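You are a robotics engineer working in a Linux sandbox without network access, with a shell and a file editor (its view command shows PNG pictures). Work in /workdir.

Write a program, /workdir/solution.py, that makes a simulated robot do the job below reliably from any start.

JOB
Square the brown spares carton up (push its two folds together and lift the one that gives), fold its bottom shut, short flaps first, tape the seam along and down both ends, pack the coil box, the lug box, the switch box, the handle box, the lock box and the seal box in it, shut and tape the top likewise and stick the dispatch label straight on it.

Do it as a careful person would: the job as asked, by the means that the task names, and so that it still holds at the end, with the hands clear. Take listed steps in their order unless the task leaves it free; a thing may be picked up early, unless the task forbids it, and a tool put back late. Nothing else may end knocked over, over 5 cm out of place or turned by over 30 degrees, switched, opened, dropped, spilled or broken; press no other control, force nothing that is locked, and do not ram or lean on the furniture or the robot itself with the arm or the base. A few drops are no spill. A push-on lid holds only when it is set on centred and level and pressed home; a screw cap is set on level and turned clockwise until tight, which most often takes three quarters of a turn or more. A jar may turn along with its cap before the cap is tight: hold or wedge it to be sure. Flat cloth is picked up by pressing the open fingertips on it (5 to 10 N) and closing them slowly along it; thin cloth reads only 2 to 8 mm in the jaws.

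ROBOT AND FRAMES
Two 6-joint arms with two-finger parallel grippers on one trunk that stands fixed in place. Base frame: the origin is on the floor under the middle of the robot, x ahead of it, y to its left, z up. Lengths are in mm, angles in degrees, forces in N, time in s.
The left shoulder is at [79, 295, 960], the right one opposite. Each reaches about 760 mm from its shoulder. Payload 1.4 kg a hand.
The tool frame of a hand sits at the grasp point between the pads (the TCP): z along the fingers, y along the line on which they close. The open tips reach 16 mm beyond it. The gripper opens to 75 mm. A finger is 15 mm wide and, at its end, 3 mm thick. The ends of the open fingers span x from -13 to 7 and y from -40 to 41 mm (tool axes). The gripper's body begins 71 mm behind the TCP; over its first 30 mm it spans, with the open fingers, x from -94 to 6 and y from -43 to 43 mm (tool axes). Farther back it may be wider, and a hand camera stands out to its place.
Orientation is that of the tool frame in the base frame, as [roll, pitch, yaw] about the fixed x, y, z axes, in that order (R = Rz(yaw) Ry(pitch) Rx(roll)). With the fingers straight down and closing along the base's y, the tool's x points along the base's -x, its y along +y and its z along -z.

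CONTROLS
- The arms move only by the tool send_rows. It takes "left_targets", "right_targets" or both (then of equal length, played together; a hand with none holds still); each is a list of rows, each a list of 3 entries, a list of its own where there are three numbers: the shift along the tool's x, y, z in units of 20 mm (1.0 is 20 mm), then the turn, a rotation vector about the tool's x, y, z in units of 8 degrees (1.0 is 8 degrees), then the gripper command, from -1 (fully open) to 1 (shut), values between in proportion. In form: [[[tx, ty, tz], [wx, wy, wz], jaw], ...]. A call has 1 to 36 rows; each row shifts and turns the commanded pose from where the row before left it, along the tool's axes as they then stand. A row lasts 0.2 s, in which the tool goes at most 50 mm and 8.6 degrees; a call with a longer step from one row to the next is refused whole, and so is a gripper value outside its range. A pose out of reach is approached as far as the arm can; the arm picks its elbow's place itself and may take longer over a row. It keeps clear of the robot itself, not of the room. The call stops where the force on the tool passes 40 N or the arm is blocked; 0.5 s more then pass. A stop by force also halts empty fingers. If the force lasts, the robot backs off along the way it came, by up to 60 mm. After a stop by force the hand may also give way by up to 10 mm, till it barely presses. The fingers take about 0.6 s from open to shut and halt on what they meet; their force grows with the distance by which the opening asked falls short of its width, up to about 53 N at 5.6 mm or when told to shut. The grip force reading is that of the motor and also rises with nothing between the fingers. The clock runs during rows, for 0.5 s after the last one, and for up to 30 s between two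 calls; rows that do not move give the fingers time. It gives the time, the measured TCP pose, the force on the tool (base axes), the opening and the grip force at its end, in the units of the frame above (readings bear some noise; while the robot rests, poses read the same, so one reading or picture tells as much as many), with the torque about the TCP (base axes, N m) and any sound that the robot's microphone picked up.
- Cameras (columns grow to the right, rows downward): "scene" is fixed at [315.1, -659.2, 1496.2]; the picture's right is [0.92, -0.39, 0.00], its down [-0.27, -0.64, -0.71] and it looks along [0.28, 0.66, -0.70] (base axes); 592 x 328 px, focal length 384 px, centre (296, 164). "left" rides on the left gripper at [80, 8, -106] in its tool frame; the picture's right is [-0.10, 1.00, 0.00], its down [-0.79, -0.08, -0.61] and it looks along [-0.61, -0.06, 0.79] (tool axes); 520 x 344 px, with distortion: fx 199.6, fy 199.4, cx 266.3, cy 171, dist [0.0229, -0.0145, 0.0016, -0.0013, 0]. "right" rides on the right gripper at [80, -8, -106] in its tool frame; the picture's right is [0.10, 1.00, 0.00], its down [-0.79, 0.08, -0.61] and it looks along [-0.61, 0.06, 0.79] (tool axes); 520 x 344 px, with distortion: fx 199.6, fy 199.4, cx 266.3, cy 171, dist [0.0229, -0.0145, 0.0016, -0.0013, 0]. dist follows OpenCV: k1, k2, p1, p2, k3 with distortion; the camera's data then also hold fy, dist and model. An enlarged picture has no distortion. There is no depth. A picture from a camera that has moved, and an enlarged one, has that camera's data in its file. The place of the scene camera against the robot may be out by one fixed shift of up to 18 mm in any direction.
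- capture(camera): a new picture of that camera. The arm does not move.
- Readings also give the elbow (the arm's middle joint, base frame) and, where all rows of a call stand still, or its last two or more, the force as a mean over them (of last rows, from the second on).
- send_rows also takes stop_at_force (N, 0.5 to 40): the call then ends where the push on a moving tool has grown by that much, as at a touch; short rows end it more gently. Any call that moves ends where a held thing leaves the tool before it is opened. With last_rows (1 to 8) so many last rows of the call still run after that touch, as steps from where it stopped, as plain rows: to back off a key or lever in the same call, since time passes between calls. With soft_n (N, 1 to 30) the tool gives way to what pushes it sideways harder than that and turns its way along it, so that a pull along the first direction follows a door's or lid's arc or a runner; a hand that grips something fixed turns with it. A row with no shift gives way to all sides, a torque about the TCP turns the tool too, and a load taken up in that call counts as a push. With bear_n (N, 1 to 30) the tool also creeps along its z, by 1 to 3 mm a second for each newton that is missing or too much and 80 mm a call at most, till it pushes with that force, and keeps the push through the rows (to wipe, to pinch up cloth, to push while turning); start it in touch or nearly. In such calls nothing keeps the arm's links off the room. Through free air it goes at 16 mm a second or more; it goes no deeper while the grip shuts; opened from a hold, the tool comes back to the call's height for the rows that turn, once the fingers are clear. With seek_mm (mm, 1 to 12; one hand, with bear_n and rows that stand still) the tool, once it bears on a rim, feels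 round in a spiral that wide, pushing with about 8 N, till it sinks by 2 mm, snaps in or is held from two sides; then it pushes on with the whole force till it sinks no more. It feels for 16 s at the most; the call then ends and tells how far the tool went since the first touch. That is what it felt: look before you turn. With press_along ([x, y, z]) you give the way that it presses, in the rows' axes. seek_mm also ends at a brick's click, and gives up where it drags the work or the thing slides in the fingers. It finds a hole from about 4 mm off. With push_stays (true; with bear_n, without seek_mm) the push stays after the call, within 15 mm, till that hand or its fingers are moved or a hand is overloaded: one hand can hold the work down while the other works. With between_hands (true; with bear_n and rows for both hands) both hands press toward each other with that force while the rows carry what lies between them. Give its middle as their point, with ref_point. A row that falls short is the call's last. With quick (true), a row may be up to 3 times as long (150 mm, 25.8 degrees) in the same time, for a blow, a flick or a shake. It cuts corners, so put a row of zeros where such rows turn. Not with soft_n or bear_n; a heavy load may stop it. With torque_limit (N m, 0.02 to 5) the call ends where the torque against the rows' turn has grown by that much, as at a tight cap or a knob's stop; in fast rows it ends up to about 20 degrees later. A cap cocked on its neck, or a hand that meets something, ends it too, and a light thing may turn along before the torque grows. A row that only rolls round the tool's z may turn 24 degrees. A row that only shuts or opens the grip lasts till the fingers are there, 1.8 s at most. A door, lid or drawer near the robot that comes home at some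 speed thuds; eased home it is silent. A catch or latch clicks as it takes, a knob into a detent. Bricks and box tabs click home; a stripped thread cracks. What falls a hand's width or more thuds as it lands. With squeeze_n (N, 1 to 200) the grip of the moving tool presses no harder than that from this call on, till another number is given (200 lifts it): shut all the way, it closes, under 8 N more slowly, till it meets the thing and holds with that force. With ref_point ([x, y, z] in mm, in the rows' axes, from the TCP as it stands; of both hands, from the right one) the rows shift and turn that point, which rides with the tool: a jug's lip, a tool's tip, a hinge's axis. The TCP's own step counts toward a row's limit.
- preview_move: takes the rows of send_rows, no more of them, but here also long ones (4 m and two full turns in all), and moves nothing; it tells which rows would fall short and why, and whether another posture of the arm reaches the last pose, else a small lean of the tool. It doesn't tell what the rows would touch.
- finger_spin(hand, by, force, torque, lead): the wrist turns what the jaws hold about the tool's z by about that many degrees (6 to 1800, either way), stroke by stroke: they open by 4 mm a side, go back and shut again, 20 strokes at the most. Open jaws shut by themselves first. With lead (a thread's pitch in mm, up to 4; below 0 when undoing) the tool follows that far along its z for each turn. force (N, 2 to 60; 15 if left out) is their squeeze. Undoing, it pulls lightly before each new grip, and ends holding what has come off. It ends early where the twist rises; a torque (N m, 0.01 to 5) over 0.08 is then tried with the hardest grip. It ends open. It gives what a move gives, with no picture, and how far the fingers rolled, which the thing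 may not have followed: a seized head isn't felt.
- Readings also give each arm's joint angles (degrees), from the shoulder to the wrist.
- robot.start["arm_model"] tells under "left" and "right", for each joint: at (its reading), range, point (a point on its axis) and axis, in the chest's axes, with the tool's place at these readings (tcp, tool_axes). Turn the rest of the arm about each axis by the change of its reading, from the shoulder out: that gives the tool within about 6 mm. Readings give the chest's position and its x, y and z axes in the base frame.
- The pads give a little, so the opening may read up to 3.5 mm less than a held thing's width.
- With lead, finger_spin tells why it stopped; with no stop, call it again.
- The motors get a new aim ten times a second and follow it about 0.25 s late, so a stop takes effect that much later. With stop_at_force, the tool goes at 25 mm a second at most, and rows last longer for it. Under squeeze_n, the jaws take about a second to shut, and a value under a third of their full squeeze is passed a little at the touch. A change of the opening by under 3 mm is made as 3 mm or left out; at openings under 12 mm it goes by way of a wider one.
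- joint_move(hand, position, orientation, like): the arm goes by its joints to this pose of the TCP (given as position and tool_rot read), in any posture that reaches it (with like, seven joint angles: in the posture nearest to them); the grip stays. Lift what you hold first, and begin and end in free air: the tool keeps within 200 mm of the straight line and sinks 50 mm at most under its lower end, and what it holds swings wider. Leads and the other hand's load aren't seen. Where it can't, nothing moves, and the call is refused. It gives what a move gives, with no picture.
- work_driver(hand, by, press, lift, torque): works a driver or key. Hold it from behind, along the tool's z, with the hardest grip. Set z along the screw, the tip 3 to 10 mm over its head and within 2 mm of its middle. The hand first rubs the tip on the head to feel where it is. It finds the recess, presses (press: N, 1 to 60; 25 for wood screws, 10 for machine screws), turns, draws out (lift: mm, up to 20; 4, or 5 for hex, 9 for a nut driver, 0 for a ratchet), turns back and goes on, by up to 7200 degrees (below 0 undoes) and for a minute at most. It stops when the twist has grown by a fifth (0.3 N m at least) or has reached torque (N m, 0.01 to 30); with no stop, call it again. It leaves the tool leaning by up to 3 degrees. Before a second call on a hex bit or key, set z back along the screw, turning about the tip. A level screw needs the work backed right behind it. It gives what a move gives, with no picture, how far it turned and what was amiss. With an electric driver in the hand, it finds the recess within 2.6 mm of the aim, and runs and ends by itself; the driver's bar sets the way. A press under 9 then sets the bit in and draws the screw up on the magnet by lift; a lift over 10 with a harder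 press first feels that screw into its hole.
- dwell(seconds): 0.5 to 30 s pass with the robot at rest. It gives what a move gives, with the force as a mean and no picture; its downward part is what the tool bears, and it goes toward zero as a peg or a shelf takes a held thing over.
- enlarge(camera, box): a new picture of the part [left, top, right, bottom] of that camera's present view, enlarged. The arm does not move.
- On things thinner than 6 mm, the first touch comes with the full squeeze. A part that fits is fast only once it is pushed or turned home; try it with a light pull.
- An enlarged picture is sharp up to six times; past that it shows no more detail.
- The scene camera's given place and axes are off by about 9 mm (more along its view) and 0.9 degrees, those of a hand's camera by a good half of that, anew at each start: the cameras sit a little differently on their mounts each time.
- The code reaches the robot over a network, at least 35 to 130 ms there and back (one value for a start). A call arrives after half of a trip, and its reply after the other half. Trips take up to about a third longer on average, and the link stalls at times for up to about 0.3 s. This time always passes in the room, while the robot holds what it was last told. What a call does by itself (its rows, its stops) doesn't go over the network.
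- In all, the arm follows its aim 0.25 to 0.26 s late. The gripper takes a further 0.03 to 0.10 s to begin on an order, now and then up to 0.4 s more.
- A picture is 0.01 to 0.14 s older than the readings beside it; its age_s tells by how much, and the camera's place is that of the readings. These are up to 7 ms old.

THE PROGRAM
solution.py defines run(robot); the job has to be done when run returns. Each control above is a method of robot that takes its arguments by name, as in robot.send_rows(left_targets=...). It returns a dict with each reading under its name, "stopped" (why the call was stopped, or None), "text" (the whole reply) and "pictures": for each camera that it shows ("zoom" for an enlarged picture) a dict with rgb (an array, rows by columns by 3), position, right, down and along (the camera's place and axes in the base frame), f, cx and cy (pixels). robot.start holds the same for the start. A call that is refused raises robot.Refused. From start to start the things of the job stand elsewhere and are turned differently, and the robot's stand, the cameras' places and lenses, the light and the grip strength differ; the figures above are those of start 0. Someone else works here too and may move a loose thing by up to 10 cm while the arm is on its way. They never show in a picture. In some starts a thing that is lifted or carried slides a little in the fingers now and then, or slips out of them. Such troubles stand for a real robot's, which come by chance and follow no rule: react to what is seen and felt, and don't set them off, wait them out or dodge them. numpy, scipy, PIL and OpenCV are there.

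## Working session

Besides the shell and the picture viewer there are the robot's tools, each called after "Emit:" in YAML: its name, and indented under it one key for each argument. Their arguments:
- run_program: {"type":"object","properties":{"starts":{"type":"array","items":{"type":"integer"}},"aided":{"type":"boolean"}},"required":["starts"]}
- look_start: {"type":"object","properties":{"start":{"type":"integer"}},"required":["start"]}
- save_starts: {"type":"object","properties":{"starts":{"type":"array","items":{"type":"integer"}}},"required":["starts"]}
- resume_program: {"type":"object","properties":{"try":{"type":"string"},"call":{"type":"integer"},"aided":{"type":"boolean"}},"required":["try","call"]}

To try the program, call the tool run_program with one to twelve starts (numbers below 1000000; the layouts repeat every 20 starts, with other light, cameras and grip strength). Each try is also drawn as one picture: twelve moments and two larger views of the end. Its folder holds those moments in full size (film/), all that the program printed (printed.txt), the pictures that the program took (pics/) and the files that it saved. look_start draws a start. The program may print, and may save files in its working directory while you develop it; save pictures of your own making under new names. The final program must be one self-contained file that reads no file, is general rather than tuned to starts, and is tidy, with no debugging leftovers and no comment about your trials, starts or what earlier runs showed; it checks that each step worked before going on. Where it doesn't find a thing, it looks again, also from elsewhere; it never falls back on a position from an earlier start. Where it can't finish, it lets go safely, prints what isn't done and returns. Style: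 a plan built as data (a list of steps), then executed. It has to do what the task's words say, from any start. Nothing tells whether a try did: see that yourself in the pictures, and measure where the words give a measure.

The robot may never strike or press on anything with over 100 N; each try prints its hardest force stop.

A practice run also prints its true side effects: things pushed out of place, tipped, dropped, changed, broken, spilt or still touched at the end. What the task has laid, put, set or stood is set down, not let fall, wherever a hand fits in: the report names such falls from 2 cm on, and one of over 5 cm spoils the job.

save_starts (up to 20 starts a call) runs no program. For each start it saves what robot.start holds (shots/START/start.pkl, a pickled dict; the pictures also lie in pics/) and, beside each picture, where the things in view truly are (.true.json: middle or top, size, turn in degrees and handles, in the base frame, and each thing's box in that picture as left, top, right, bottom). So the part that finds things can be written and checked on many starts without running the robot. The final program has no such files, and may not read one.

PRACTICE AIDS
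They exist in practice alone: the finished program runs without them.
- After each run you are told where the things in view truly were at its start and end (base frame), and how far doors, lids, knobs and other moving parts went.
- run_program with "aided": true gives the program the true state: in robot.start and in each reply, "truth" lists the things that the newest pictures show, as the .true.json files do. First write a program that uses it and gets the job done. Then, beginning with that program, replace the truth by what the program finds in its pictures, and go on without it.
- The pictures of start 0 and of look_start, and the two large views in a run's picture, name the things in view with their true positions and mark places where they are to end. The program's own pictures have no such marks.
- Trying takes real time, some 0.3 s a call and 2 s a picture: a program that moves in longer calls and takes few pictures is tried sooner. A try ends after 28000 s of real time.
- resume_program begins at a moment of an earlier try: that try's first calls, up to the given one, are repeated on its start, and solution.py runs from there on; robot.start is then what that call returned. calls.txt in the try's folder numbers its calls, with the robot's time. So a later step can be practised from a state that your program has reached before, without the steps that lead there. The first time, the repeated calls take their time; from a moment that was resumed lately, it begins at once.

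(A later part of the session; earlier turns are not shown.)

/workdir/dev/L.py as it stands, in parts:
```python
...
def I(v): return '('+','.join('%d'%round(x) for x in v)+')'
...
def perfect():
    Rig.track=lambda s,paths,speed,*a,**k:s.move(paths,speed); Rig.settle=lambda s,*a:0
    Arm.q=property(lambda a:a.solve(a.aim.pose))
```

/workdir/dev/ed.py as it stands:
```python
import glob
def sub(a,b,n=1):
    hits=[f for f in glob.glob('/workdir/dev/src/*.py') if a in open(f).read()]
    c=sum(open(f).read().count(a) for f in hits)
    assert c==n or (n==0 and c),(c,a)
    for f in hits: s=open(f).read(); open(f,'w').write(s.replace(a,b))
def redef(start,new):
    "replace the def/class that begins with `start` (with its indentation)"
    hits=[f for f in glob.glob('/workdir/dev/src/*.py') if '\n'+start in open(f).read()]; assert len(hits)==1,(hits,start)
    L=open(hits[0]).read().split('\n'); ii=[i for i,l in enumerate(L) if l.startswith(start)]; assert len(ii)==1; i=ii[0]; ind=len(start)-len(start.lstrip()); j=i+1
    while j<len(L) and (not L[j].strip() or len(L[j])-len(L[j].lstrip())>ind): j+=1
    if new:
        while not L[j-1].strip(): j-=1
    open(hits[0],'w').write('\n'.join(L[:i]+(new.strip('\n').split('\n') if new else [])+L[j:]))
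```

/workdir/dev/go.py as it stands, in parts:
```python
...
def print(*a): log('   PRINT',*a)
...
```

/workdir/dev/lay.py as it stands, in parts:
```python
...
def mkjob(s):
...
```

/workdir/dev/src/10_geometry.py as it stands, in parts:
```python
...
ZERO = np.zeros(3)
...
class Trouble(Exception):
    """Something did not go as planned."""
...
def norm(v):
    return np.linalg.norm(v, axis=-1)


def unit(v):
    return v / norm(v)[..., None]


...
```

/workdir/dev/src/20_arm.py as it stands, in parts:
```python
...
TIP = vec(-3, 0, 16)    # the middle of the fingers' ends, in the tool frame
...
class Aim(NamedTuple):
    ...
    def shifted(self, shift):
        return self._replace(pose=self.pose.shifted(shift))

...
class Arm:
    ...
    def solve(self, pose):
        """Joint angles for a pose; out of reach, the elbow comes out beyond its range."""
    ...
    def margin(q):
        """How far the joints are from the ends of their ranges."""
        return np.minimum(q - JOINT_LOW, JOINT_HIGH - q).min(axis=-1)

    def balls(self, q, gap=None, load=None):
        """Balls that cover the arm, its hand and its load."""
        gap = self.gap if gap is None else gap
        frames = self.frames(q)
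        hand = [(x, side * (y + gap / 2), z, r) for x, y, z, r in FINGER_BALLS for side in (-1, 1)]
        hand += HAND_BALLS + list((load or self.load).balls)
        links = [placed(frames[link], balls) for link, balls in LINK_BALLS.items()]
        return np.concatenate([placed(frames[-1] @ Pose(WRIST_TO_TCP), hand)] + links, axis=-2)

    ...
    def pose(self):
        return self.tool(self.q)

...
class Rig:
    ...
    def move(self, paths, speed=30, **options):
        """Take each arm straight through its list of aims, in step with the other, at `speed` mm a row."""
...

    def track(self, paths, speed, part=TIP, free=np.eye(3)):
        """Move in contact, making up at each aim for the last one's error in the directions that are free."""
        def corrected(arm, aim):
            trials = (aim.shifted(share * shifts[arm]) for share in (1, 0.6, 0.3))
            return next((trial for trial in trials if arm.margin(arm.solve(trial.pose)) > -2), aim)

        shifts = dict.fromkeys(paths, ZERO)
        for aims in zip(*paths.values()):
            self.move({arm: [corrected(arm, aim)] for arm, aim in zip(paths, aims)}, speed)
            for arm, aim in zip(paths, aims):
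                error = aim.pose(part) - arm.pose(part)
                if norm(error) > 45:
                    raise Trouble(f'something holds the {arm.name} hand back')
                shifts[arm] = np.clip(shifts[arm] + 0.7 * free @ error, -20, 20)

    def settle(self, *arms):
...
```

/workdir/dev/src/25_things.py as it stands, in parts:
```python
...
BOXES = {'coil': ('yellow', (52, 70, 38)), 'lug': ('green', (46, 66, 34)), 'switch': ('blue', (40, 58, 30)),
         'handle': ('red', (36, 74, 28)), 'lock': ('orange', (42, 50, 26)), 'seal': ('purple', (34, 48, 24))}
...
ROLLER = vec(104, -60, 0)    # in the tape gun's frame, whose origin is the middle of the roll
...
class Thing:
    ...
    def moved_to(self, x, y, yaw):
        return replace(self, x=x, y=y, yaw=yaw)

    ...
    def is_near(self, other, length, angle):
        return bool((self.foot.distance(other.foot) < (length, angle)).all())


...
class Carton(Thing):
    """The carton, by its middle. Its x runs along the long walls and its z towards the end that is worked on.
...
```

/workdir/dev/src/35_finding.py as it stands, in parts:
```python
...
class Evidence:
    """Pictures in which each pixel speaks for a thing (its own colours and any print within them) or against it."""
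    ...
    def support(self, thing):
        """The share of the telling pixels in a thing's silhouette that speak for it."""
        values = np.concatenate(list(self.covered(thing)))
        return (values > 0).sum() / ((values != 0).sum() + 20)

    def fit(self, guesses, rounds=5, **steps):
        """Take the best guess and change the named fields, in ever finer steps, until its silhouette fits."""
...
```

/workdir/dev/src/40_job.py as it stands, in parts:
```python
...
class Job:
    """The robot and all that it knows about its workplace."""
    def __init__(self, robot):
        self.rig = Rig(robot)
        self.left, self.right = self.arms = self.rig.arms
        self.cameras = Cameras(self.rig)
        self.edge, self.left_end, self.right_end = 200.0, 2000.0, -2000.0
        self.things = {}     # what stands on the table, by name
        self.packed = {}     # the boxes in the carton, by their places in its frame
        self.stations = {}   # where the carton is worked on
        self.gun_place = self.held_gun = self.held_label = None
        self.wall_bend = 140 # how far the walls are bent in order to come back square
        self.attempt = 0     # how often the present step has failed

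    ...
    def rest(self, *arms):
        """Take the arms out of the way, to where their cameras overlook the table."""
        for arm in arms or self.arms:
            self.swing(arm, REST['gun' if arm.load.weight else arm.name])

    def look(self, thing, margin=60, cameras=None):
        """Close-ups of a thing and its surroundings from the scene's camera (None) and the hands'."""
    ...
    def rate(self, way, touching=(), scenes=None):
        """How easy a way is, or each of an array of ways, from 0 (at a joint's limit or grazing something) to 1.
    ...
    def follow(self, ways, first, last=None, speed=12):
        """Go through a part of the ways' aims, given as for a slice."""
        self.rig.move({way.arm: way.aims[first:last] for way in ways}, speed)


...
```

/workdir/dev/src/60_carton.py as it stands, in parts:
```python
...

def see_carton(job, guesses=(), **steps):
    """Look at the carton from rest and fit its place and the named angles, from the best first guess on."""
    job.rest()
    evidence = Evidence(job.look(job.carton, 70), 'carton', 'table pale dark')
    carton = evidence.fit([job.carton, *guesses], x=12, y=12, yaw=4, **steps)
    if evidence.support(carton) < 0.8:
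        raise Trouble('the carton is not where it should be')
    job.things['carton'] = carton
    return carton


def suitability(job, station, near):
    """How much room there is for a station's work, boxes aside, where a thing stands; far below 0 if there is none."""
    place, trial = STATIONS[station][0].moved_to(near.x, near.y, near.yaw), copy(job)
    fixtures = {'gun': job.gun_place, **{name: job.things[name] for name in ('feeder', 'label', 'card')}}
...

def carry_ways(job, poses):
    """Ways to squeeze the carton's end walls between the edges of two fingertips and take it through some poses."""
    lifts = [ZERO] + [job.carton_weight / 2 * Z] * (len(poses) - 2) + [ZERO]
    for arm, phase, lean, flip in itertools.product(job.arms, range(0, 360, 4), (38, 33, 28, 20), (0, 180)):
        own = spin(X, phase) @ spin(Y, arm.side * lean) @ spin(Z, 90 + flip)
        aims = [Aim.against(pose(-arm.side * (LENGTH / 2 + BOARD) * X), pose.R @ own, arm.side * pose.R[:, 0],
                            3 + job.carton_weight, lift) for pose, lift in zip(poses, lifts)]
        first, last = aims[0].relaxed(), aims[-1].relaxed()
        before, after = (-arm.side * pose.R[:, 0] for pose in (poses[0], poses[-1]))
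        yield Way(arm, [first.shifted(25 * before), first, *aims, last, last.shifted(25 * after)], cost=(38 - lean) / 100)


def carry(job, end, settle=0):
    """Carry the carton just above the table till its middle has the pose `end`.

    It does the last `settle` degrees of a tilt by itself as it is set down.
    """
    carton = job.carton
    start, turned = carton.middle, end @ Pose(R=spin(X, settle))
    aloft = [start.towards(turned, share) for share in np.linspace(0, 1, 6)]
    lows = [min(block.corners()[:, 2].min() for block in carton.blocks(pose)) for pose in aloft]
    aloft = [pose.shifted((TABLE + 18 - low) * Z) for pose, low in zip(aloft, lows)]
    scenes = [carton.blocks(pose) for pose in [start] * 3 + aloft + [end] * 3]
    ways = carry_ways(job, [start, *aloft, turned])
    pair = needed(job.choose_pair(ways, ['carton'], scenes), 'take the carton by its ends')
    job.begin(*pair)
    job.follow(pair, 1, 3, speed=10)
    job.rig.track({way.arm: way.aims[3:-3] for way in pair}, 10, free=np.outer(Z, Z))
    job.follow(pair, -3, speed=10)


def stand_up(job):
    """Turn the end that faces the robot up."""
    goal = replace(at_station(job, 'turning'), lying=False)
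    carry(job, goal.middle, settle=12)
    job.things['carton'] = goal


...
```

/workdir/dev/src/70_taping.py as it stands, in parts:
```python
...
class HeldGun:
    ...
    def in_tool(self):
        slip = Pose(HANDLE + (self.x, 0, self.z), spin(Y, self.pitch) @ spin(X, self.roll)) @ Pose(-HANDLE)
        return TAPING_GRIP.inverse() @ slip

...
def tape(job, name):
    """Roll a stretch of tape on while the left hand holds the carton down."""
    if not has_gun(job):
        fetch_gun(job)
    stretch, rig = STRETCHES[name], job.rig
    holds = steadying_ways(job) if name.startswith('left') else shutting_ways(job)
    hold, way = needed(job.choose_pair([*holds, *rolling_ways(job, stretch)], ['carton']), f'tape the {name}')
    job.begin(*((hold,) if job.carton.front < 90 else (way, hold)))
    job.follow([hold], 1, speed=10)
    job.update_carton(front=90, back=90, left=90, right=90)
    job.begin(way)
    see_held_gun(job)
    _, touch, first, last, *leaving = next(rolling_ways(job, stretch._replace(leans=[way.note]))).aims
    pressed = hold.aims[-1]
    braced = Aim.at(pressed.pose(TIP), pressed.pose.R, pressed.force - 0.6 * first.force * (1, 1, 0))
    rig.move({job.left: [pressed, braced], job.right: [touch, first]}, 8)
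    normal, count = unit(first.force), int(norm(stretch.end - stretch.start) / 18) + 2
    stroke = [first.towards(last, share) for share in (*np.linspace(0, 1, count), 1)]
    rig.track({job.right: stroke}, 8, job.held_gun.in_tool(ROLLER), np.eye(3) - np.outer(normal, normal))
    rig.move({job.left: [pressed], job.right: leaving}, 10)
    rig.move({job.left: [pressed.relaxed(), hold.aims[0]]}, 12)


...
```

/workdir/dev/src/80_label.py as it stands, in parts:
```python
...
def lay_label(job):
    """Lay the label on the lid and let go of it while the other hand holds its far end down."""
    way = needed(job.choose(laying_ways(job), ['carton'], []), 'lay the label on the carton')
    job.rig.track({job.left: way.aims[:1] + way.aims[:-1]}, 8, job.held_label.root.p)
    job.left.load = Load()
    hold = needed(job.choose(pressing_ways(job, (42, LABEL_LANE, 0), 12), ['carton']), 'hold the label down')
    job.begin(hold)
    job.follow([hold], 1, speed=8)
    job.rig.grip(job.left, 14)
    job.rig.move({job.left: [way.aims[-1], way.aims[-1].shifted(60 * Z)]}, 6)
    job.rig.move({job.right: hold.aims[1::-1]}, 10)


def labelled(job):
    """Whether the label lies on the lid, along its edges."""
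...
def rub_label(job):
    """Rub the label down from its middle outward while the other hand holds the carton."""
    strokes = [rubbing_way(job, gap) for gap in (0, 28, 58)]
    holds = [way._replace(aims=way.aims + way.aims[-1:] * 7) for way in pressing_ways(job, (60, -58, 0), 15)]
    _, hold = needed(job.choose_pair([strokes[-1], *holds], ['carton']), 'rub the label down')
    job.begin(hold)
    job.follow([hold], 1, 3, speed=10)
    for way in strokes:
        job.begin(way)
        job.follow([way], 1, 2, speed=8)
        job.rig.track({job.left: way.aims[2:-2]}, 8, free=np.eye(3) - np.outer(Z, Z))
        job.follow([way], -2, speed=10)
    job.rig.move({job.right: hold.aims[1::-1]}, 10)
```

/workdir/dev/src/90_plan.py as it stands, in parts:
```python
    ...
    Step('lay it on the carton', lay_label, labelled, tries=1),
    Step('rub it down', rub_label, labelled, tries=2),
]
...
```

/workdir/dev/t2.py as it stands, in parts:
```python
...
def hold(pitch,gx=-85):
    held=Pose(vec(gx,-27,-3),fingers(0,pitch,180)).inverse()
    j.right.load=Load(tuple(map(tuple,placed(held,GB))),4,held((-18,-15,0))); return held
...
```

```bash
cd /workdir/dev; cat > y_.py <<'E'
from ed import *
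sub('''    def track(self, paths, speed, part=TIP, free=np.eye(3)):
        """Move in contact, making up at each aim for the last one's error in the directions that are free."""
        def corrected(arm, aim):
            trials = (aim.shifted(share * shifts[arm]) for share in (1, 0.6, 0.3))
            return next((trial for trial in trials if arm.margin(arm.solve(trial.pose)) > -2), aim)

        shifts = dict.fromkeys(paths, ZERO)
        for aims in zip(*paths.values()):
            self.move({arm: [corrected(arm, aim)] for arm, aim in zip(paths, aims)}, speed)
            for arm, aim in zip(paths, aims):
                error = aim.pose(part) - arm.pose(part)
                if norm(error) > 45:
                    raise Trouble(f'something holds the {arm.name} hand back')
                shifts[arm] = np.clip(shifts[arm] + 0.7 * free @ error, -20, 20)
''','''    def track(self, paths, speed, part=TIP, normal=ZERO, squeezing=False):
        """Move in contact, making up at each aim for the last one's error; gives the shifts that this took.

        What the arms yield along the normal of a surface, or to a thing squeezed between them, is left as it is.
        """
        shifts = np.zeros((len(paths), 3))
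        for aims in zip(*paths.values()):
            self.move({arm: [arm.shifted_in_reach(aim, shift)] for arm, aim, shift in zip(paths, aims, shifts)}, speed)
            wanted = np.array([aim.pose(part) for aim in aims])
            errors = wanted - [arm.pose(part) for arm in paths]
            if norm(errors).max() > 45:
                raise Trouble('something holds a hand back')
            normal = unit(wanted[0] - wanted[1]) if squeezing else normal
            yielded = (errors - squeezing * errors.mean(axis=0)) @ normal
            shifts = np.clip(shifts + 0.7 * (errors - np.outer(yielded, normal)), -20, 20)
        return shifts
''')
sub('''    def balls(self, q, gap=None, load=None):''','''    def shifted_in_reach(self, aim, shift):
        trials = (aim.shifted(share * shift) for share in (1, 0.6, 0.3))
        return next((trial for trial in trials if self.margin(self.solve(trial.pose)) > -2), aim)

    def balls(self, q, gap=None, load=None):''')
sub('''    job.rig.track({way.arm: way.aims[3:-3] for way in pair}, 10, free=np.outer(Z, Z))
    job.follow(pair, -3, speed=10)
''','''    shifts = job.rig.track({way.arm: way.aims[3:-3] for way in pair}, 10, squeezing=True) * (1, 1, 0)
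    job.rig.move({way.arm: [way.arm.shifted_in_reach(aim, shift) for aim in way.aims[-3:]]
                  for way, shift in zip(pair, shifts)}, 10)
''')
sub("job.held_gun.in_tool(ROLLER), np.eye(3) - np.outer(normal, normal))","job.held_gun.in_tool(ROLLER), normal)")
sub("8, free=np.eye(3) - np.outer(Z, Z))","8, normal=Z)")
E
python3 y_.py; grep -n "track(" src/*.py; cat src/50_boxes.py src/75_packing.py
```

```text
src/20_arm.py:251:    def track(self, paths, speed, part=TIP, normal=ZERO, squeezing=False):
src/60_carton.py:206:    shifts = job.rig.track({way.arm: way.aims[3:-3] for way in pair}, 10, squeezing=True) * (1, 1, 0)
src/60_carton.py:273:    job.rig.track({way.arm: way.aims[1:] + way.aims[-1:] for way in pair}, 7)
src/70_taping.py:212:    rig.track({job.right: stroke}, 8, job.held_gun.in_tool(ROLLER), normal)
src/80_label.py:86:    job.rig.track({job.left: way.aims[:1] + way.aims[:-1]}, 8, job.held_label.root.p)
src/80_label.py:125:        job.rig.track({job.left: way.aims[2:-2]}, 8, normal=Z)
# ------------------------------------------------------------------------------------------------------- boxes

BOX_SQUEEZE = 12


class HeldBox(NamedTuple):
    """A box in the jaws: the way by which it was taken, how it stood, and its foot in the tool frame."""
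    name: str
    way: Way
    stood: Cuboid
    foot: Pose


def note_boxes(job, views, names=BOXES):
    """Bring the places of the boxes on the table up to date."""
    cells = np.stack([MAP_X, MAP_Y, np.full_like(MAP_X, TABLE + 20), np.zeros_like(MAP_X)], axis=-1)[:, :, None]
    fixtures = [block for name in ('gun', 'feeder', 'card') if name in job.things for block in job.things[name].blocks()]
    region = (clearance(cells, fixtures) > 15) & (MAP_X > job.edge) & (MAP_X < job.things['card'].x)
    region &= (MAP_Y < job.left_end) & (MAP_Y > job.gun_place.y + 150)
    for name in names:
        elsewhere = name in job.packed or any(arm.load.box and arm.load.box.name == name for arm in job.arms)
        box = None if elsewhere else find_box(views, name, region, screen=job.carton.hull)
        job.things.pop(name, None)
        if box:
            job.things[name] = box


def grasps(arm, box, leans=(0, 10, 20, 30, 40, 50, 60), tilts=(0, -8, 8, -16, 16)):
    """Ways to come down on a box, best with the first lean; their note is the width that the jaws will meet."""
    for quarter, lean, tilt, play in itertools.product(range(4), leans, tilts, (22, 13)):
        width, heading = box.size[1 - quarter % 2], box.yaw + 90 * quarter
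        if width + play <= OPEN:
            R = fingers(heading, lean) @ spin(X, tilt)
            point = box.foot(spin(Z, 90 * quarter) @ (-min(lean, 40) / 5, 0, max(box.size[2] - 12, 16)))
            grasp = Aim.at(point, R, part=TIP - 9 * Z)
            cost = 0.3 * abs(lean - leans[0]) / np.ptp(leans) + abs(tilt) / 25 + 0.3 * (play < 20) + 0.2 * (width > min(box.size[:2]))
            yield Way(arm, [grasp.shifted(50 * Z - 20 * R[:, 2]), grasp], width + play, cost, width)


def every_grasp(job, box):
    return [way for arm in job.arms for way in grasps(arm, box)]


def locate_box(job, name):
    """Look for a box on the table: where it was, then everywhere, then from other sides."""
    if name in job.things:
        note_boxes(job, job.look(job.things[name], 130), [name])
    for q in SURVEY[[7, 0, 4, 6]]:
        if name in job.things:
            return job.things[name]
        job.rest(job.right)
        job.swing(job.left, mirrored(job.left, q))
        note_boxes(job, [job.cameras.take(camera) for camera in (None, *job.arms)], [name])
    raise Trouble(f'the {name} box is not in view')


def pick_box(job, name, ways_to):
    """Take a box up in the best of the ways that `ways_to` gives; gives the arm that holds it."""
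    for _ in range(4):
        planned = job.things[name]
        way = needed(job.choose(ways_to(planned), [name]), f'take the {name} box')
        job.begin(way)
        box = locate_box(job, name)
        box = replace(box, yaw=planned.yaw + wrap(box.yaw - planned.yaw, 180))
        if box.size == planned.size and box.is_near(planned, 12, 10) and way.arm.is_at(way.aims[0]):
            break
    else:
        raise Trouble(f'the {name} box does not stay in place')
    arm, (above, grasp) = way.arm, (Aim(box.foot @ planned.foot.inverse() @ aim.pose) for aim in way.aims)
    job.rig.move({arm: [above, above.towards(grasp, 0.6)]})
    job.rig.settle(arm)
    job.rig.move({arm: [grasp]}, 12)
    if not -5 < job.rig.grip(arm, 0, BOX_SQUEEZE) - way.note < 9:
        job.rig.grip(arm, way.gap)
        raise Trouble(f'the jaws missed the {name} box')
    tool = arm.pose
    level = Pose(grasp.pose.p, tool.R @ spin(X, atan(tool.R[2, 1], -tool.R[2, 2])))
    held = level.inverse() @ box.foot
    corners = held(np.stack(grid((-0.27, 0.27), (-0.3, 0.3), [0.5]), axis=-1) * box.size)
    arm.load = Load(tuple((*corner, box.size[2] / 2 + 2) for corner in corners), box=HeldBox(name, way, box, held))
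    del job.things[name]
    job.rig.move({arm: [above]}, 20)
    return arm


def put_box(job, way):
    """Set the held box down at the last aim of a way, let go and draw back along it."""
    arm, down = way.arm, way.aims[-1]
    job.begin(way)
    try:
        job.rig.move({arm: way.aims[1:-1] + [down.shifted(12 * Z)]}, 18)
        job.rig.settle(arm)
        job.rig.move({arm: [down._replace(force=-1.0 * Z)]}, 8)
        if job.rig.opening(arm) < 15:
            raise Trouble('the box has slipped out of the jaws')
        job.rig.grip(arm, way.gap)
        arm.load = Load()
    finally:
        higher = [aim for aim in way.aims[:0:-1] if aim.pose.p[2] > arm.aim.pose.p[2]]
        job.rig.move({arm: higher + way.aims[:1]}, 20)


def merits_at(job, name, way, foot, feet):
    """The merit that a way to the box with a given foot would have if the box stood at each of an array of feet."""
    def moved(chosen):
        places = Pose(feet.p[chosen], feet.R[chosen]) @ foot.inverse()
        return way._replace(aims=[Aim(places @ aim.pose) for aim in way.aims])

    ease = np.zeros(len(feet.p))
    reached = way.arm.margin(moved(slice(None)).joints()).min(axis=0) > 6
    ease[reached] = job.rate(moved(reached), [name], [])
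    return np.where(ease > 0, ease - way.cost, -99)


def free_places(job, name, box):
    """Feet for a box with room for the fingers around it, and how well each would do for packing it from there."""
    x, y = grid(np.arange(job.edge + 45, job.edge + 330, 25), np.arange(job.left_end - 45, -120, -25))
    balls = np.stack([x, y, np.full_like(x, TABLE + 15), np.full_like(x, norm(vec(*box.size[:2])) / 2)], axis=-1)[:, None]
    room = clearance(balls, job.obstacles(name))
    spots, yaw = grid(np.flatnonzero(room > 8), np.arange(0, 360, 20))
    feet = Pose(balls[spots, 0, :3] - 15 * Z, spin(Z, yaw))
    onward = np.max([merits_at(job, name, way, box.foot, feet) for way in packing_grasps(job, name, box, [0])], axis=0)
    worth = np.clip(onward, -0.3, 0.8) + np.minimum(room[spots], 28) / 50 - norm(feet.p[:, :2] - (job.edge + 60, 100)) / 400
    unfit = (clearance(balls[spots], work_zone(job)) < 3) | is_remote(job, feet.p + 15 * X)
    return feet, worth - 3 * unfit * job.carton.lying


def set_box_down(job, arm):
    """Set the box that a hand holds on the best place of the table."""
    name, taken, box, held = arm.load.box
    feet, worth = free_places(job, name, box)

    def way_to(place):
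        down = Aim(place.foot @ held.inverse())
        return taken._replace(aims=[down.shifted(55 * Z), down])

    merits = worth + merits_at(job, name, way_to(box), box.foot, feet)
    if merits.max(initial=-99) > -50:
        (x, y, _), R = feet.p[merits.argmax()], feet.R[merits.argmax()]
        box = box.moved_to(x, y, atan(R[1, 0], R[0, 0]))
    put_box(job, way_to(box))
    job.things[name] = box
    job.rest(arm)


def move_box(job, name):
    """Move a box to where it is out of the way and handier for packing."""
    def ways_to(box):
        feet, worth = free_places(job, name, box)
        rated = [(job.merit([way], [name]), way) for way in every_grasp(job, box)]
        best = -50
        for merit, way in sorted(rated, key=lambda pair: -pair[0]):
            if merit + worth.max(initial=-99) > best + 0.3:
                onward = np.max(worth + merits_at(job, name, way._replace(cost=1), box.foot, feet))
                best = max(best, merit + onward)
                yield way._replace(cost=way.cost - onward)

    set_box_down(job, pick_box(job, name, ways_to))


def is_remote(job, points):
    """Whether places are beyond the left hand's reach, so that the standing carton would cut them off."""
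    return norm((points - job.left.base)[..., :2]) > 615


def boxes_in_the_way(job):
    def has_to_go(name, box):
        if is_remote(job, box.foot.p) and job.merit(every_grasp(job, box), [name]) > -9:
            return True
        return box.room(work_zone(job)) < 0

    return sorted((name for name in BOXES if has_to_go(name, job.things[name])), key=lambda name: job.things[name].x)


def work_zone(job):
    """The room that the carton and the left hand need."""
    opening = job.stations['opening']
    shapes = [(job.carton.towards(opening, share), 8) for share in (0.25, 0.5, 0.75)]
    shapes += [(shape, 22) for shape in (opening.bent(130), *job.stations.values())]
    return [Block(shape.hull.pose, shape.hull.half + margin) for shape, margin in shapes]


def make_room(job):
    for _ in BOXES:
        for name in boxes_in_the_way(job)[:1]:
            move_box(job, name)


def room_made(job):
    job.rest()
    note_boxes(job, [job.cameras.take(camera) for camera in (None, *job.arms)])
    for name in BOXES.keys() - job.things.keys():
        locate_box(job, name)
    return not boxes_in_the_way(job)


# ----------------------------------------------------------------------------------------------------- packing

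FLOOR = 6.0


class Slot(NamedTuple):
    """A box's place in the carton, the hand that reaches it, and how that hand has to lean to fit in."""
    along: float
    across: float
    hand: str
    lean: float


SLOTS = {'coil': Slot(0, -33, 'right', 0), 'lug': Slot(7, 33, 'right', -2),
         'switch': Slot(-77, -31, 'right', 36), 'handle': Slot(-71, 31, 'right', 34),
         'lock': Slot(78, -31, 'left', 37), 'seal': Slot(80, 31, 'left', 37)}
# Height above a slot, shift towards the seam, shift backward for each degree of lean, and share of any extra lean.
DESCENT = ((190, 15, 1.5, 1), (140, 15, 0.25, 1), (95, 15, 0.25, 0.8), (48, 15, 0.25, 0.4), (40, 4, 0.1, 0), (0, 0, 0, 0))


def packing_ways(job, slot, box, held):
    """Ways to take a held box down the middle of the carton and aside to its slot."""
    arm, foot, side = getattr(job, slot.hand), job.carton.foot, np.sign(slot.across)
    place = box.moved_to(slot.along, slot.across, 90)
    floor = max([FLOOR] + [other.raised + other.size[2] for other in job.packed.values() if place.overlap(other) > 0.1])
    R = foot.R @ spin(X, 6 * side) @ fingers(90 - 90 * arm.side, slot.lean)
    corners = (Pose(R=R) @ held @ box.foot.inverse())(box.solids()[0])
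    down = Pose(foot((slot.along, slot.across, floor)) - (*corners.mean(axis=0)[:2], corners[:, 2].min()), R)
    for lean in np.linspace(slot.lean, 38, 4):
        aims = [Aim(down.shifted(foot.R @ (-arm.side * back * slot.lean, -side * inward, height))
                    @ Pose(-90 * Z, spin(Y, share * (slot.lean - lean))) @ Pose(90 * Z))
                for height, inward, back, share in DESCENT]
        yield Way(arm, aims, job.rig.opening(arm) + 11, lean / 100, replace(place, raised=floor))


def packing_grasps(job, name, box, *tilts):
    """Ways to take a box across its narrow side as its slot calls for."""
    slot = SLOTS[name]
    ways = grasps(getattr(job, slot.hand), box, slot.lean + vec(0, 6, -6, 12), *tilts)
    return [way for way in ways if way.note == min(box.size[:2])]


def pack(job, name):
    for least in (0.45, 0, -9):
        if job.merit(packing_grasps(job, name, locate_box(job, name)), [name]) > least:
            break
        move_box(job, name)
    held = pick_box(job, name, lambda box: packing_grasps(job, name, box)).load.box
    way = needed(job.choose(packing_ways(job, SLOTS[name], held.stood, held.foot), ['carton'], []), f'put the {name} box in')
    put_box(job, way)
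    job.packed[name] = way.note


def look_inside(job):
    """Bring the list of the boxes in the carton up to date."""
    carton, arm = job.carton, job.right
    ways = [Way(arm, [Aim.at(carton.foot((90, -15, 305)), carton.foot.R @ fingers(180 + toe, lean), part=arm.mount.p)],
                cost=lean / 20) for lean in (-12, -4) for toe in (0, 15)]
    job.begin(needed(job.choose(ways), 'look into the carton'))
    views = [job.cameras.take(arm)]
    cells = carton.foot.local(np.stack([MAP_X, MAP_Y, np.full_like(MAP_X, TABLE)], axis=-1))
    inside = (abs(cells[..., :2]) < (LENGTH / 2, WIDTH / 2)).all(axis=-1)
    for name in BOXES.keys() - job.things.keys():
        box = find_box(views, name, inside, job.packed[name].raised if name in job.packed else FLOOR)
        job.packed.pop(name, None)
        if box:
            job.packed[name] = box.moved_to(*carton.foot.local(box.foot.p)[:2], box.yaw - carton.yaw)


def packed(job, name):
    see_carton(job)
    look_inside(job)
    job.rest()
    return name in job.packed
```

```bash
cd /workdir/dev; cat src/30_camera.py src/35_finding.py; sed -n 110,175p src/25_things.py
```

```text
# ----------------------------------------------------------------------------------------------------- cameras

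TABLE_COLOUR = vec(1.225, 1, 0.818)
# Ranges of hue and saturation after the white balance, and of brightness as a share of the table's.
COLOURS = {'table': ((12, 31), (0.24, 0.42), (0.3, 1.6)), 'carton': ((31, 44), (0.37, 0.66), (0.25, 9)),
           'red': ((-15, 14), (0.42, 1), (0.3, 9)), 'orange': ((17, 36), (0.56, 1), (0.3, 9)),
           'yellow': ((42, 66), (0.42, 1), (0.4, 9)), 'green': ((110, 165), (0.25, 1), (0.25, 9)),
           'blue': ((200, 235), (0.3, 1), (0.35, 9)), 'purple': ((258, 310), (0.22, 1), (0.3, 9)),
           'tape': ((17, 35), (0.46, 1), (0.3, 9)), 'shade': ((25, 46), (0.3, 0.66), (0.1, 1.25)),
           'pale': ((-45, 315), (0, 0.22), (0.95, 9)), 'dark': ((-45, 315), (0, 0.24), (0, 0.8))}


def camera_pose(picture):
    """A picture's camera as the robot gives it: x to the right, y downward, z along the view."""
    left, _, right = np.linalg.svd(np.column_stack([picture['right'], picture['down'], picture['along']]))
    return Pose(vec(*picture['position']), left @ right)


class View:
    """An undistorted picture with the true pose of its camera and the postures of the arms at that moment."""

    def __init__(self, picture, arm, motors):
        self.arm, self.motors = arm, motors
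        self.told = self.pose = camera_pose(picture)
        self.focal = vec(picture['f'], picture.get('fy', picture['f']))
        self.centre = vec(picture['cx'], picture['cy']) - 0.5
        self.rgb = np.ascontiguousarray(picture['rgb'], np.uint8)
        self.shape = self.rgb.shape[:2]
        if picture.get('dist') is not None:
            lens = np.array([[self.focal[0], 0, self.centre[0]], [0, self.focal[1], self.centre[1]], [0, 0, 1]])
            maps = cv2.initUndistortRectifyMap(lens, vec(*picture['dist']), None, lens, self.shape[::-1], cv2.CV_32F)
            self.rgb = cv2.remap(self.rgb, *maps, cv2.INTER_CUBIC, borderMode=cv2.BORDER_REPLICATE)
        self.gaps = {each: each.gap for each in motors}
        self.free = self.hsv = None

    def project(self, points):
        local = self.pose.local(points)
        return local[..., :2] / np.maximum(local[..., 2:], 5) * self.focal + self.centre

    def rays(self, pixels):
        """Unit directions through pixels, in the camera's axes."""
        flat = (pixels - self.centre) / self.focal
        return unit(np.concatenate([flat, np.ones_like(flat[..., :1])], axis=-1))

    def at_height(self, pixels, z):
        rays = self.rays(pixels) @ self.pose.R.T
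        return self.pose.p + rays * (z - self.pose.p[2]) / np.minimum(rays[..., 2:], -1e-3)

    def sample(self, image, points):
        """The values of an image at the places where a two-dimensional array of points shows; 0 outside it."""
        pixels = np.clip(self.project(points), -9, 9999).astype(np.float32)
        return cv2.remap(image.astype(np.float32), pixels, None, cv2.INTER_LINEAR)

    def mask_arms(self):
        """Work out which pixels no arm can be hiding."""
        hidden = np.zeros(self.shape, np.uint8)
        turns = np.arange(0, 360, 30)[:, None]
        for arm, motor in self.motors.items():
            q = arm.true_joints(motor)
            finger_backs = arm.balls(q, self.gaps[arm] + 28, Load())[FINGER_ENDS:-LINKS - len(HAND_BALLS)]
            for *centre, radius in (*arm.balls(q, self.gaps[arm]), *finger_backs):
                radius += 4 if arm is self.arm else 12
                if self.pose.local(vec(*centre))[2] > radius:
                    sight = unit(centre - self.pose.p)
                    across = unit(np.cross(sight, self.pose.R[:, 0]))
                    rim = centre + radius * (cos(turns) * across + sin(turns) * np.cross(sight, across))
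                    cv2.fillConvexPoly(hidden, self.project(rim).round().astype(np.int32), 1)
        self.free = hidden == 0

    def table_pixels(self):
        """The colours of pixels that show the bare table."""
        points = np.stack(grid(np.arange(300, 800, 8), np.arange(-800, 500, 8), [TABLE]), axis=-1)[None]
        colours = self.sample(self.rgb, points)[self.sample(self.free, points) > 0.99] + 1
        return colours[norm(np.log(colours / colours[:, 1:2] / TABLE_COLOUR)) < 0.13]

    def balance(self, gains):
        """Take the camera's colour cast and exposure out of the picture."""
        table = self.table_pixels()
        level = np.median(table[:, 0]) if len(table) > 60 else 0.9 * np.median(self.rgb.max(axis=2)[self.free])
        self.hsv = cv2.cvtColor(cv2.GaussianBlur(np.float32(self.rgb * gains / level), (0, 0), 0.6), cv2.COLOR_RGB2HSV)
        self.hsv[..., 0] = (self.hsv[..., 0] + 45) % 360 - 45

    def mask(self, colours):
        """1 where a pixel has one of the named colours and no arm hides it."""
        masks = [cv2.inRange(self.hsv, *np.float32(COLOURS[colour]).T.copy()) for colour in colours.split()]
        return np.float32(np.any(masks, axis=0) & self.free)


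class Cameras:
    """Takes pictures and keeps what is known about the cameras."""

    def __init__(self, rig):
        self.rig = rig
        self.scene_error = Pose()
        self.gains = {}
        pictures = rig.robot.start['pictures']
        self.lenses = {arm: View(pictures[arm.name if arm else 'scene'], arm, {}) for arm in (None, *rig.arms)}
        for arm in rig.arms:
            arm.mount = arm.reading.inverse() @ self.lenses[arm].told

    def pose(self, arm):
        return arm.pose @ arm.mount if arm else self.lenses[None].told @ self.scene_error

    def take(self, arm=None, box=None):
        """A picture from a hand's camera or else from the scene's, enlarged if a box is given."""
        camera, robot = arm.name if arm else 'scene', self.rig.robot
        if box is None:
            picture = robot.capture(camera=camera)['pictures'][camera]
        else:
            picture = robot.enlarge(camera=camera, box=[float(edge) for edge in box])['pictures']['zoom']
        view = View(picture, arm, {each: each.motor for each in self.rig.arms})
        view.pose = self.pose(arm)
        view.mask_arms()
        view.balance(self.gains.get(arm, 1))
        return view

    def close_up(self, arm, block):
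        """A picture enlarged around a block; None if that camera does not face it."""
        lens = self.lenses[arm]
        lens.pose, size = self.pose(arm), vec(*lens.shape[::-1])
        if (abs(lens.project(block.pose.p) / size - 0.5) > 0.52).any():
            return None
        pixels = np.clip(lens.project(block.corners()), 0, size)
        half = size / 2 * np.clip((np.ptp(pixels, axis=0) / size).max(), 0.2, 1)
        if half[0] > 0.45 * size[0]:
            return self.take(arm)
        middle = np.clip((pixels.min(axis=0) + pixels.max(axis=0)) / 2, half, size - half)
        return self.take(arm, (*middle - half, *middle + half))

    def find_casts(self, views):
        """Set each camera's white balance by the table's colour."""
        for arm in {view.arm for view in views}:
            table = np.concatenate([view.table_pixels() for view in views if view.arm is arm])
            if len(table) < 200:
                raise Trouble('the table is not in view')
            self.gains[arm] = TABLE_COLOUR / np.median(table / table[:, 1:2], axis=0)
        for view in views:
            view.balance(self.gains[view.arm])


# ----------------------------------------------------------------------------------------------- finding things

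CELL = 4.0
MAP_X, MAP_Y = np.meshgrid(np.arange(150, 1000, CELL), np.arange(-1100, 750, CELL), indexing='ij')


def colour_map(views, colours, height=0.0, screen=None):
    """For each cell of a level map, the share of the views that see it, past any screen, in one of the named colours."""
    points = np.stack([MAP_X, MAP_Y, np.full_like(MAP_X, TABLE + height)], axis=-1)
    coloured, seen = 0, 0.5
    for view in views:
        clear = ~screen.hides(points, view.pose.p) if screen else 1
        coloured = coloured + clear * view.sample(view.mask(colours), points)
        seen = seen + clear * view.sample(view.free, points)
    return coloured / seen


def smoothed(chart, size):
    return cv2.GaussianBlur(np.float32(chart), (0, 0), size / CELL)


def peak(chart):
    """The place and the value of a map's highest cell."""
    cell = chart.argmax()
    return MAP_X.flat[cell], MAP_Y.flat[cell], chart.flat[cell]


def silhouette(view, solids):
    """Convex solids drawn in a view: the mask, and the part of the picture that it covers."""
    outlines = [view.project(solid) for solid in solids if (view.pose.local(solid)[:, 2] > 5).all()]
    every = np.concatenate(outlines or [np.zeros((1, 2))])
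    low = np.clip(every.min(axis=0).astype(int), 0, np.array(view.shape[::-1]) - 1)
    high = np.clip(every.max(axis=0).astype(int) + 2, low + 1, view.shape[::-1])
    mask = np.zeros((high - low)[::-1], np.uint8)
    for outline in outlines:
        cv2.fillConvexPoly(mask, cv2.convexHull(np.int32((outline - low) * 16)), 1, cv2.LINE_8, 4)
    return mask, (slice(low[1], high[1]), slice(low[0], high[0]))


def hulls(mask):
    """A mask with each of its patches made convex."""
    patches = cv2.morphologyEx(cv2.medianBlur(np.uint8(mask), 3), cv2.MORPH_CLOSE, np.ones((7, 7)))
    for contour in cv2.findContours(patches, cv2.RETR_EXTERNAL, cv2.CHAIN_APPROX_SIMPLE)[0]:
        cv2.fillConvexPoly(patches, cv2.convexHull(contour), 1)
    return patches


class Evidence:
    """Pictures in which each pixel speaks for a thing (its own colours and any print within them) or against it."""

    def __init__(self, views, own, against, printed=None):
        self.images = []
        for view in views:
            mask = view.mask(own)
            if printed:
                mask = np.maximum(mask, hulls(mask) * view.mask(printed))
            self.images.append((view, mask - view.mask(against) * (1 - mask)))

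    def covered(self, thing):
        solids = thing.solids()
        for view, image in self.images:
            mask, part = silhouette(view, solids)
            yield image[part][mask > 0]

    def score(self, thing):
        return sum(values.sum() for values in self.covered(thing))

    def support(self, thing):
        """The share of the telling pixels in a thing's silhouette that speak for it."""
        values = np.concatenate(list(self.covered(thing)))
        return (values > 0).sum() / ((values != 0).sum() + 20)

    def fit(self, guesses, rounds=5, **steps):
        """Take the best guess and change the named fields, in ever finer steps, until its silhouette fits."""
        thing = max(guesses, key=self.score)
        best = self.score(thing)
        for scale in 0.5 ** np.arange(rounds):
            for _ in range(8):
                before = best
                for (name, step), sign in itertools.product(steps.items(), (1, -1)):
                    trial = replace(thing, **{name: getattr(thing, name) + sign * scale * step})
                    score = self.score(trial)
                    if score > best:
                        thing, best = trial, score
                if best == before:
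                    break
        return thing


def find_table(views):
    """The x of the table's near edge and the y of its left and right ends."""
    top = colour_map(views, 'table carton') > 0.45
    rows = np.flatnonzero(top.sum(axis=1) * CELL > 500)
    if not len(rows):
        raise Trouble('the table is not in view')
    columns = np.flatnonzero(top[rows[0]:rows[0] + 70].sum(axis=0) * CELL > 60)
    return MAP_X[rows[0], 0] - CELL / 2, MAP_Y[0, columns[-1]], MAP_Y[0, columns[0]]


def find_flat_carton(views):
    x, y, _ = peak(smoothed(colour_map(views, 'carton', 10), 70))
    evidence = Evidence(views, 'carton', 'table pale')
    carton = evidence.fit([Carton(x, y, yaw) for yaw in range(-170, 0, 10)], x=12, y=12, yaw=4)
    if evidence.support(carton) < 0.8:
        raise Trouble('the flat carton is not in view')
    return carton


def find_card(views, edge):
    pale = colour_map(views, 'pale', 10) * (MAP_X > edge + 300)
    foot = pale * np.roll(colour_map(views, 'table carton', 10), 6, axis=0)
    x, y, _ = peak(cv2.blur(np.float32(foot), (int(420 / CELL), 3)))
    return Evidence(views, 'pale', 'table').fit([Card(x - 15, y)], rounds=3, x=8, y=8)


def find_gun(views):
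    ring, core = colour_map(views, 'tape', 53), colour_map(views, 'blue', 53)
    x, y, _ = peak(smoothed(core, 16) * smoothed(ring, 36) * smoothed(ring + core, 30) ** 2)
    evidence = Evidence(views, 'tape blue', 'table')
    gun = evidence.fit([Gun(x, y, yaw) for yaw in range(-180, 180, 6)], x=6, y=6, yaw=3)
    if evidence.support(gun) < 0.8:
        raise Trouble('the tape gun is not in view')
    return gun


def find_feeder(views, edge):
    """The label feeder and the label that it holds out."""
    top = FEEDER_SIZE[2]
    region = (MAP_X > edge + 200) & (MAP_X < edge + 520)
    chart = smoothed(colour_map(views, 'pale', top), 25) * smoothed(colour_map(views, 'green', top), 35)
    x, y, _ = peak(chart * smoothed(colour_map(views, 'dark', top / 2), 35) * region)
    guesses = [Cuboid(x, y, yaw, tuple(LABEL_SIZE), top - 0.5) for yaw in range(-150, -20, 10)]
    evidence = Evidence(views, 'pale green', 'dark table')
    label = evidence.fit(guesses, x=8, y=8, yaw=4)
    if evidence.support(label) < 0.7:
        raise Trouble('the label is not in view')
    guess = Cuboid(*label.foot(26 * Y)[:2], label.yaw, tuple(FEEDER_SIZE))
    return Evidence(views, 'dark', 'table').fit([guess], rounds=3, x=3, y=3), label


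def find_box(views, name, region, raised=0.0, screen=None):
    """A box that lies in a region of the map, on whichever side; None if none is seen."""
    colour, size = BOXES[name]
    x, y, strength = peak(smoothed(colour_map(views, colour, raised + size[2] / 2, screen) * region, 14))
    if strength < 0.08:
        return None
    evidence = Evidence(views, colour, 'shade' if raised else 'table', printed='pale dark')
    fits = []
    for order in ((0, 1, 2), (2, 1, 0), (2, 0, 1)):
        guesses = [Cuboid(x, y, yaw, tuple(size[axis] for axis in order), raised) for yaw in range(-90, 90, 45)]
        fits += [evidence.fit([guess], rounds=2, x=6, y=6, yaw=14) for guess in guesses]
    box = evidence.fit(fits, rounds=3, x=2, y=2, yaw=4)
    return box if evidence.support(box) > 0.6 else None


    corner: float = 2.0    # the angle between front and left wall
    lying: bool = True
    lower: float = 0.0
    front: float = 0.0
    right: float = 0.0
    back: float = 0.0
    left: float = 0.0

    @property
    def middle(self):
        if self.lying:
            return self.foot @ Pose((BOARD + WIDTH / 2 * sin(self.corner)) * Z, spin(X, 90))
        return self.foot.shifted((LONG_HINGE + max(FLAP * cos(self.lower), BOARD / 2)) * Z)

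    @property
    def lid(self):
        """The middle of the outer face that the shut long flaps make."""
        return self.middle @ Pose((LONG_HINGE + BOARD / 2) * Z)

    @property
    def hull(self):
        slant = WIDTH / 2 * vec(abs(cos(self.corner)), sin(self.corner), 0)
        return Block(self.middle, slant + (LENGTH / 2 + 2 * BOARD, BOARD, LONG_HINGE + FLAP))

    def bent(self, corner):
        """The lying carton with its walls at another angle and its front wall where it was."""
        x, y, _ = self.foot(WIDTH / 2 * (cos(corner) - cos(self.corner)) * X)
        return replace(self, x=x, y=y, corner=corner)

    def wall(self, name):
        """A wall's frame in the carton's (y inward), half its length and half its height."""
        side = WIDTH * vec(cos(self.corner), sin(self.corner), 0)
        flip = spin(Z, 180 * (name in ('back', 'left')))
        if name in ('front', 'back'):
            return Pose(flip @ -side / 2, flip) @ Pose(-BOARD / 2 * Y), LENGTH / 2, LONG_HINGE
        return Pose(flip @ X * LENGTH / 2, flip @ spin(Z, self.corner)) @ Pose(-BOARD / 2 * Y), WIDTH / 2, SHORT_HINGE

    def flap(self, name, angle):
        """An upper flap's frame: on its crease, y inward and z along the flap."""
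        frame, _, hinge = self.wall(name)
        return self.middle @ frame @ Pose(hinge * Z, spin(X, -angle))

    def blocks(self, middle=None):
        middle, blocks = middle or self.middle, []
        for name in WALLS:
            frame, half, hinge = self.wall(name)
            frame = middle @ frame
            blocks.append(Block(frame, vec(half, BOARD / 2, hinge)))
            for height, angle in ((hinge, getattr(self, name)), (-hinge, 180 - self.lower)):
                flap = frame @ Pose(height * Z, spin(X, -angle)) @ Pose(FLAP / 2 * Z)
                blocks.append(Block(flap, vec(half - SLOT, BOARD / 2, FLAP / 2)))
        return blocks


def flat_outline():
    """The outer edges of a flat carton's upper face, anticlockwise, in the frame of its foot."""
    end, fold = (LENGTH + WIDTH) / 2, (WIDTH - LENGTH) / 2
    short, long = SHORT_HINGE + FLAP, LONG_HINGE + FLAP
    half = [((end, 0), (end, SHORT_HINGE)), ((end - SLOT, LONG_HINGE), (end - SLOT, long)),
            ((end - SLOT, long), (fold + SLOT, long)), ((fold - SLOT, short), (SLOT - end, short)),
            ((SLOT - end, short), (SLOT - end, LONG_HINGE)), ((-end, SHORT_HINGE), (-end, 0))]
    edges = np.concatenate([half, np.array(half)[:, ::-1] * (1, -1)])
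    height = 2 * BOARD + (np.minimum(edges[..., :1], fold) + end) * sin(Carton.corner)
    return np.concatenate([edges, height], axis=-1)
```

```bash
cd /workdir/dev; cat > y_.py <<'E'
from ed import *
redef("def see_carton(",'''def see_carton(job, guesses=(), **steps):
    """Look at the carton from rest and fit its place and the named angles: near the guesses, or else farther afield."""
    job.rest()
    guesses = [job.carton, *guesses]
    for margin in (70, 220):
        evidence = Evidence(job.look(job.carton, margin), 'carton', 'table pale dark')
        carton = evidence.fit(guesses, x=12, y=12, yaw=4, **steps)
        if evidence.support(carton) > 0.8 and carton.is_near(job.carton, margin - 20, 180):
            job.things['carton'] = carton
            return carton
        shifts = itertools.product(guesses, range(-80, 81, 40), range(-80, 81, 40), (-25, 0, 25))
        guesses = [guess.moved_to(guess.x + x, guess.y + y, guess.yaw + turn) for guess, x, y, turn in shifts]
    raise Trouble('the carton is not in view')
''')
sub('''    job.rig.move({job.right: hold.aims[1::-1]}, 10)


''','''    job.rig.move({job.right: hold.aims[1::-1]}, 10)


''',2)
E
python3 y_.py; cat ed.py; python3 - <<'E'
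import re
p='/workdir/dev/src/80_label.py'; s=open(p).read().rstrip()+'''
    job.rubbed = True


def rubbed(job):
    return job.rubbed and labelled(job)


'''
open(p,'w').write(s)
E
cat > y_.py <<'E'
from ed import *
sub("rub_label, labelled, tries=2)","rub_label, rubbed)")
sub('''        self.wall_bend = 140 # how far the walls are bent in order to come back square
''','''        self.rubbed = False
        self.wall_bend = 140 # how far the walls are bent in order to come back square
''')
E
python3 y_.py; export OMP_NUM_THREADS=1; (python3 feas.py 1 9 10 > /tmp/f1 2>&1 &) ; python3 feas.py 2 0 3; sleep 20; cat /tmp/f1
```

```text
import glob
def sub(a,b,n=1):
    hits=[f for f in glob.glob('/workdir/dev/src/*.py') if a in open(f).read()]
    c=sum(open(f).read().count(a) for f in hits)
    assert c==n or (n==0 and c),(c,a)
    for f in hits: s=open(f).read(); open(f,'w').write(s.replace(a,b))
def redef(start,new):
    "replace the def/class that begins with `start` (with its indentation)"
    hits=[f for f in glob.glob('/workdir/dev/src/*.py') if '\n'+start in open(f).read()]; assert len(hits)==1,(hits,start)
    L=open(hits[0]).read().split('\n'); ii=[i for i,l in enumerate(L) if l.startswith(start)]; assert len(ii)==1; i=ii[0]; ind=len(start)-len(start.lstrip()); j=i+1
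    while j<len(L) and (not L[j].strip() or len(L[j])-len(L[j].lstrip())>ind): j+=1
    if new:
        while not L[j-1].strip(): j-=1
    open(hits[0],'w').write('\n'.join(L[:i]+(new.strip('\n').split('\n') if new else [])+L[j:]))Traceback (most recent call last):
  File "/workdir/dev/feas.py", line 32, in <module>
    j=mkjob(s); print(s,*[n[:2]+I((c.x,c.y)) for n,c in j.stations.items() if c!=STATIONS[n][0]],whole(j),flush=True)
                                                                                                 ~~~~~^^^
  File "/workdir/dev/feas.py", line 25, in whole
    else: dry(j,k,k+1)
          ~~~^^^^^^^^^
  File "/workdir/dev/L.py", line 55, in dry
    j.rest(); s.act(j,*s.args)
              ~~~~~^^^^^^^^^^^
  File "src", line 1737, in stand_up
  File "src", line 1729, in carry
TypeError: can't multiply sequence by non-int of type 'NoneType'
```

```bash
cd /workdir/dev; pkill -f feas.py; sed -i 's/Rig.track=lambda s,paths,speed,\*a,\*\*k:s.move(paths,speed);/Rig.track=lambda s,paths,speed,*a,**k:(s.move(paths,speed),np.zeros((len(paths),3)))[1];/' L.py; export OMP_NUM_THREADS=1; (python3 feas.py 1 9 10 > /tmp/f1 2>&1 &) ; python3 feas.py 2 0 3; sleep 45; cat /tmp/f1
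```

```text
2 op(423,-230) tu(443,-145) pa(433,-65) ta(433,-140) 8:0.25 12:0.27 31:0.27 co,lu,co,lu,ha  37s
0 op(419,-230) tu(439,-145) pa(429,-65) ta(429,-140) 12:0.27 31:0.27 co,lu,sw  39s
3 12:0.27 20:0.02 31:0.27 co,lu,sw,ha  45s
1 ta(408,-170) 12:0.27 27:0.20 31:0.27 33:0.21 se,lu,sw,lu  53s
9 op(323,-240) tu(343,-155) ta(418,-170) 6:0.02 12:0.27 31:0.06 33:0.22 se,lo,sw,co,lu,ha  54s
   NO WAY l  cost0.00 margin(29,34,34,35,49,66,51,30,3,9,9,9) q4 label=45 table=72 own(50,25,25,25,25,25,25,25,25,25,25,50) sep=264
   NO WAY r  cost0.00 margin(16,9,9,10,26,40,38,21,4,10,10,7) q4 =99 table=28 own(50,25,25,25,25,25,25,25,25,25,25,50) sep=450
10 op(320,-250) tu(400,-155) pa(375,-65)  lo,sw,se FAIL 6 there is no way to take the carton by its ends ['stand_up', 'carry', 'needed'] 19s
```

```bash
cd /workdir/dev; sed -i 's/j.rest(); s.act(j,\*s.args)/j.rest(); carry_out(j,s)/' L.py; cat > x_.py <<'E'
from lay import *
import L
j=mkjob(9); perfect(); L.WHY=0
for n in BOXES: del j.things[n]
print({n:I((t.x,t.y,t.yaw)) for n,t in j.things.items()},j.edge)
def probe(j,ways,touching=(),scenes=None):
    out=[]
    ways=list(ways)
    for arm in j.arms:
        for c in sorted({w.cost for w in ways}):
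            e,k=max((j.rate(w,touching,scenes),k) for k,w in enumerate(ways) if w.arm is arm and w.cost==c)
            out.append('%s%d:%.2f'%(arm.name[0],round(38-100*c),e))
    print(*out); raise Trouble('')
Job.choose_pair=probe
import inspect
src=''.join(open(f).read() for f in sorted(glob.glob('src/*.py'))); a=src.index('def carry_ways'); b=src.index('def carry(')
exec(src[a:b].replace('(38, 33, 28, 20)','(55,45,38,33,28,20)'),L.__dict__)
for x,y in ((320,-155),(343,-155),(370,-155),(400,-145),(443,-145)):
    j.stations['turning']=j.things['carton']=Carton(x,y,-90,90); print(x,y,end=' ')
    try: stand_up(j)
    except Trouble: pass
E
python3 x_.py
```

```text
{'carton': '(487,-315,-77)', 'card': '(651,-326,0)', 'gun': '(465,-722,21)', 'feeder': '(581,-19,-85)', 'label': '(557,-24,-85)'} 248.0
320 -155 l55:1.00 l45:0.48 l38:-0.07 l33:-0.41 l28:-0.13 l20:-0.31 r55:0.48 r45:-0.00 r38:-0.15 r33:-0.03 r28:-0.05 r20:-0.14
343 -155 l55:1.00 l45:1.00 l38:0.86 l33:0.54 l28:0.20 l20:-0.44 r55:0.31 r45:0.73 r38:0.48 r33:0.27 r28:0.04 r20:-0.06
370 -155 l55:1.00 l45:1.00 l38:1.00 l33:1.00 l28:0.51 l20:-0.16 r55:0.05 r45:0.47 r38:0.66 r33:0.36 r28:0.29 r20:-0.03
400 -145 l55:1.00 l45:1.00 l38:1.00 l33:1.00 l28:0.51 l20:-0.44 r55:-0.00 r45:0.39 r38:0.64 r33:0.62 r28:0.51 r20:-0.32
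443 -145 l55:1.00 l45:1.00 l38:1.00 l33:0.95 l28:0.51 l20:-0.08 r55:-0.43 r45:0.02 r38:0.20 r33:0.28 r28:0.33 r20:-0.28
```

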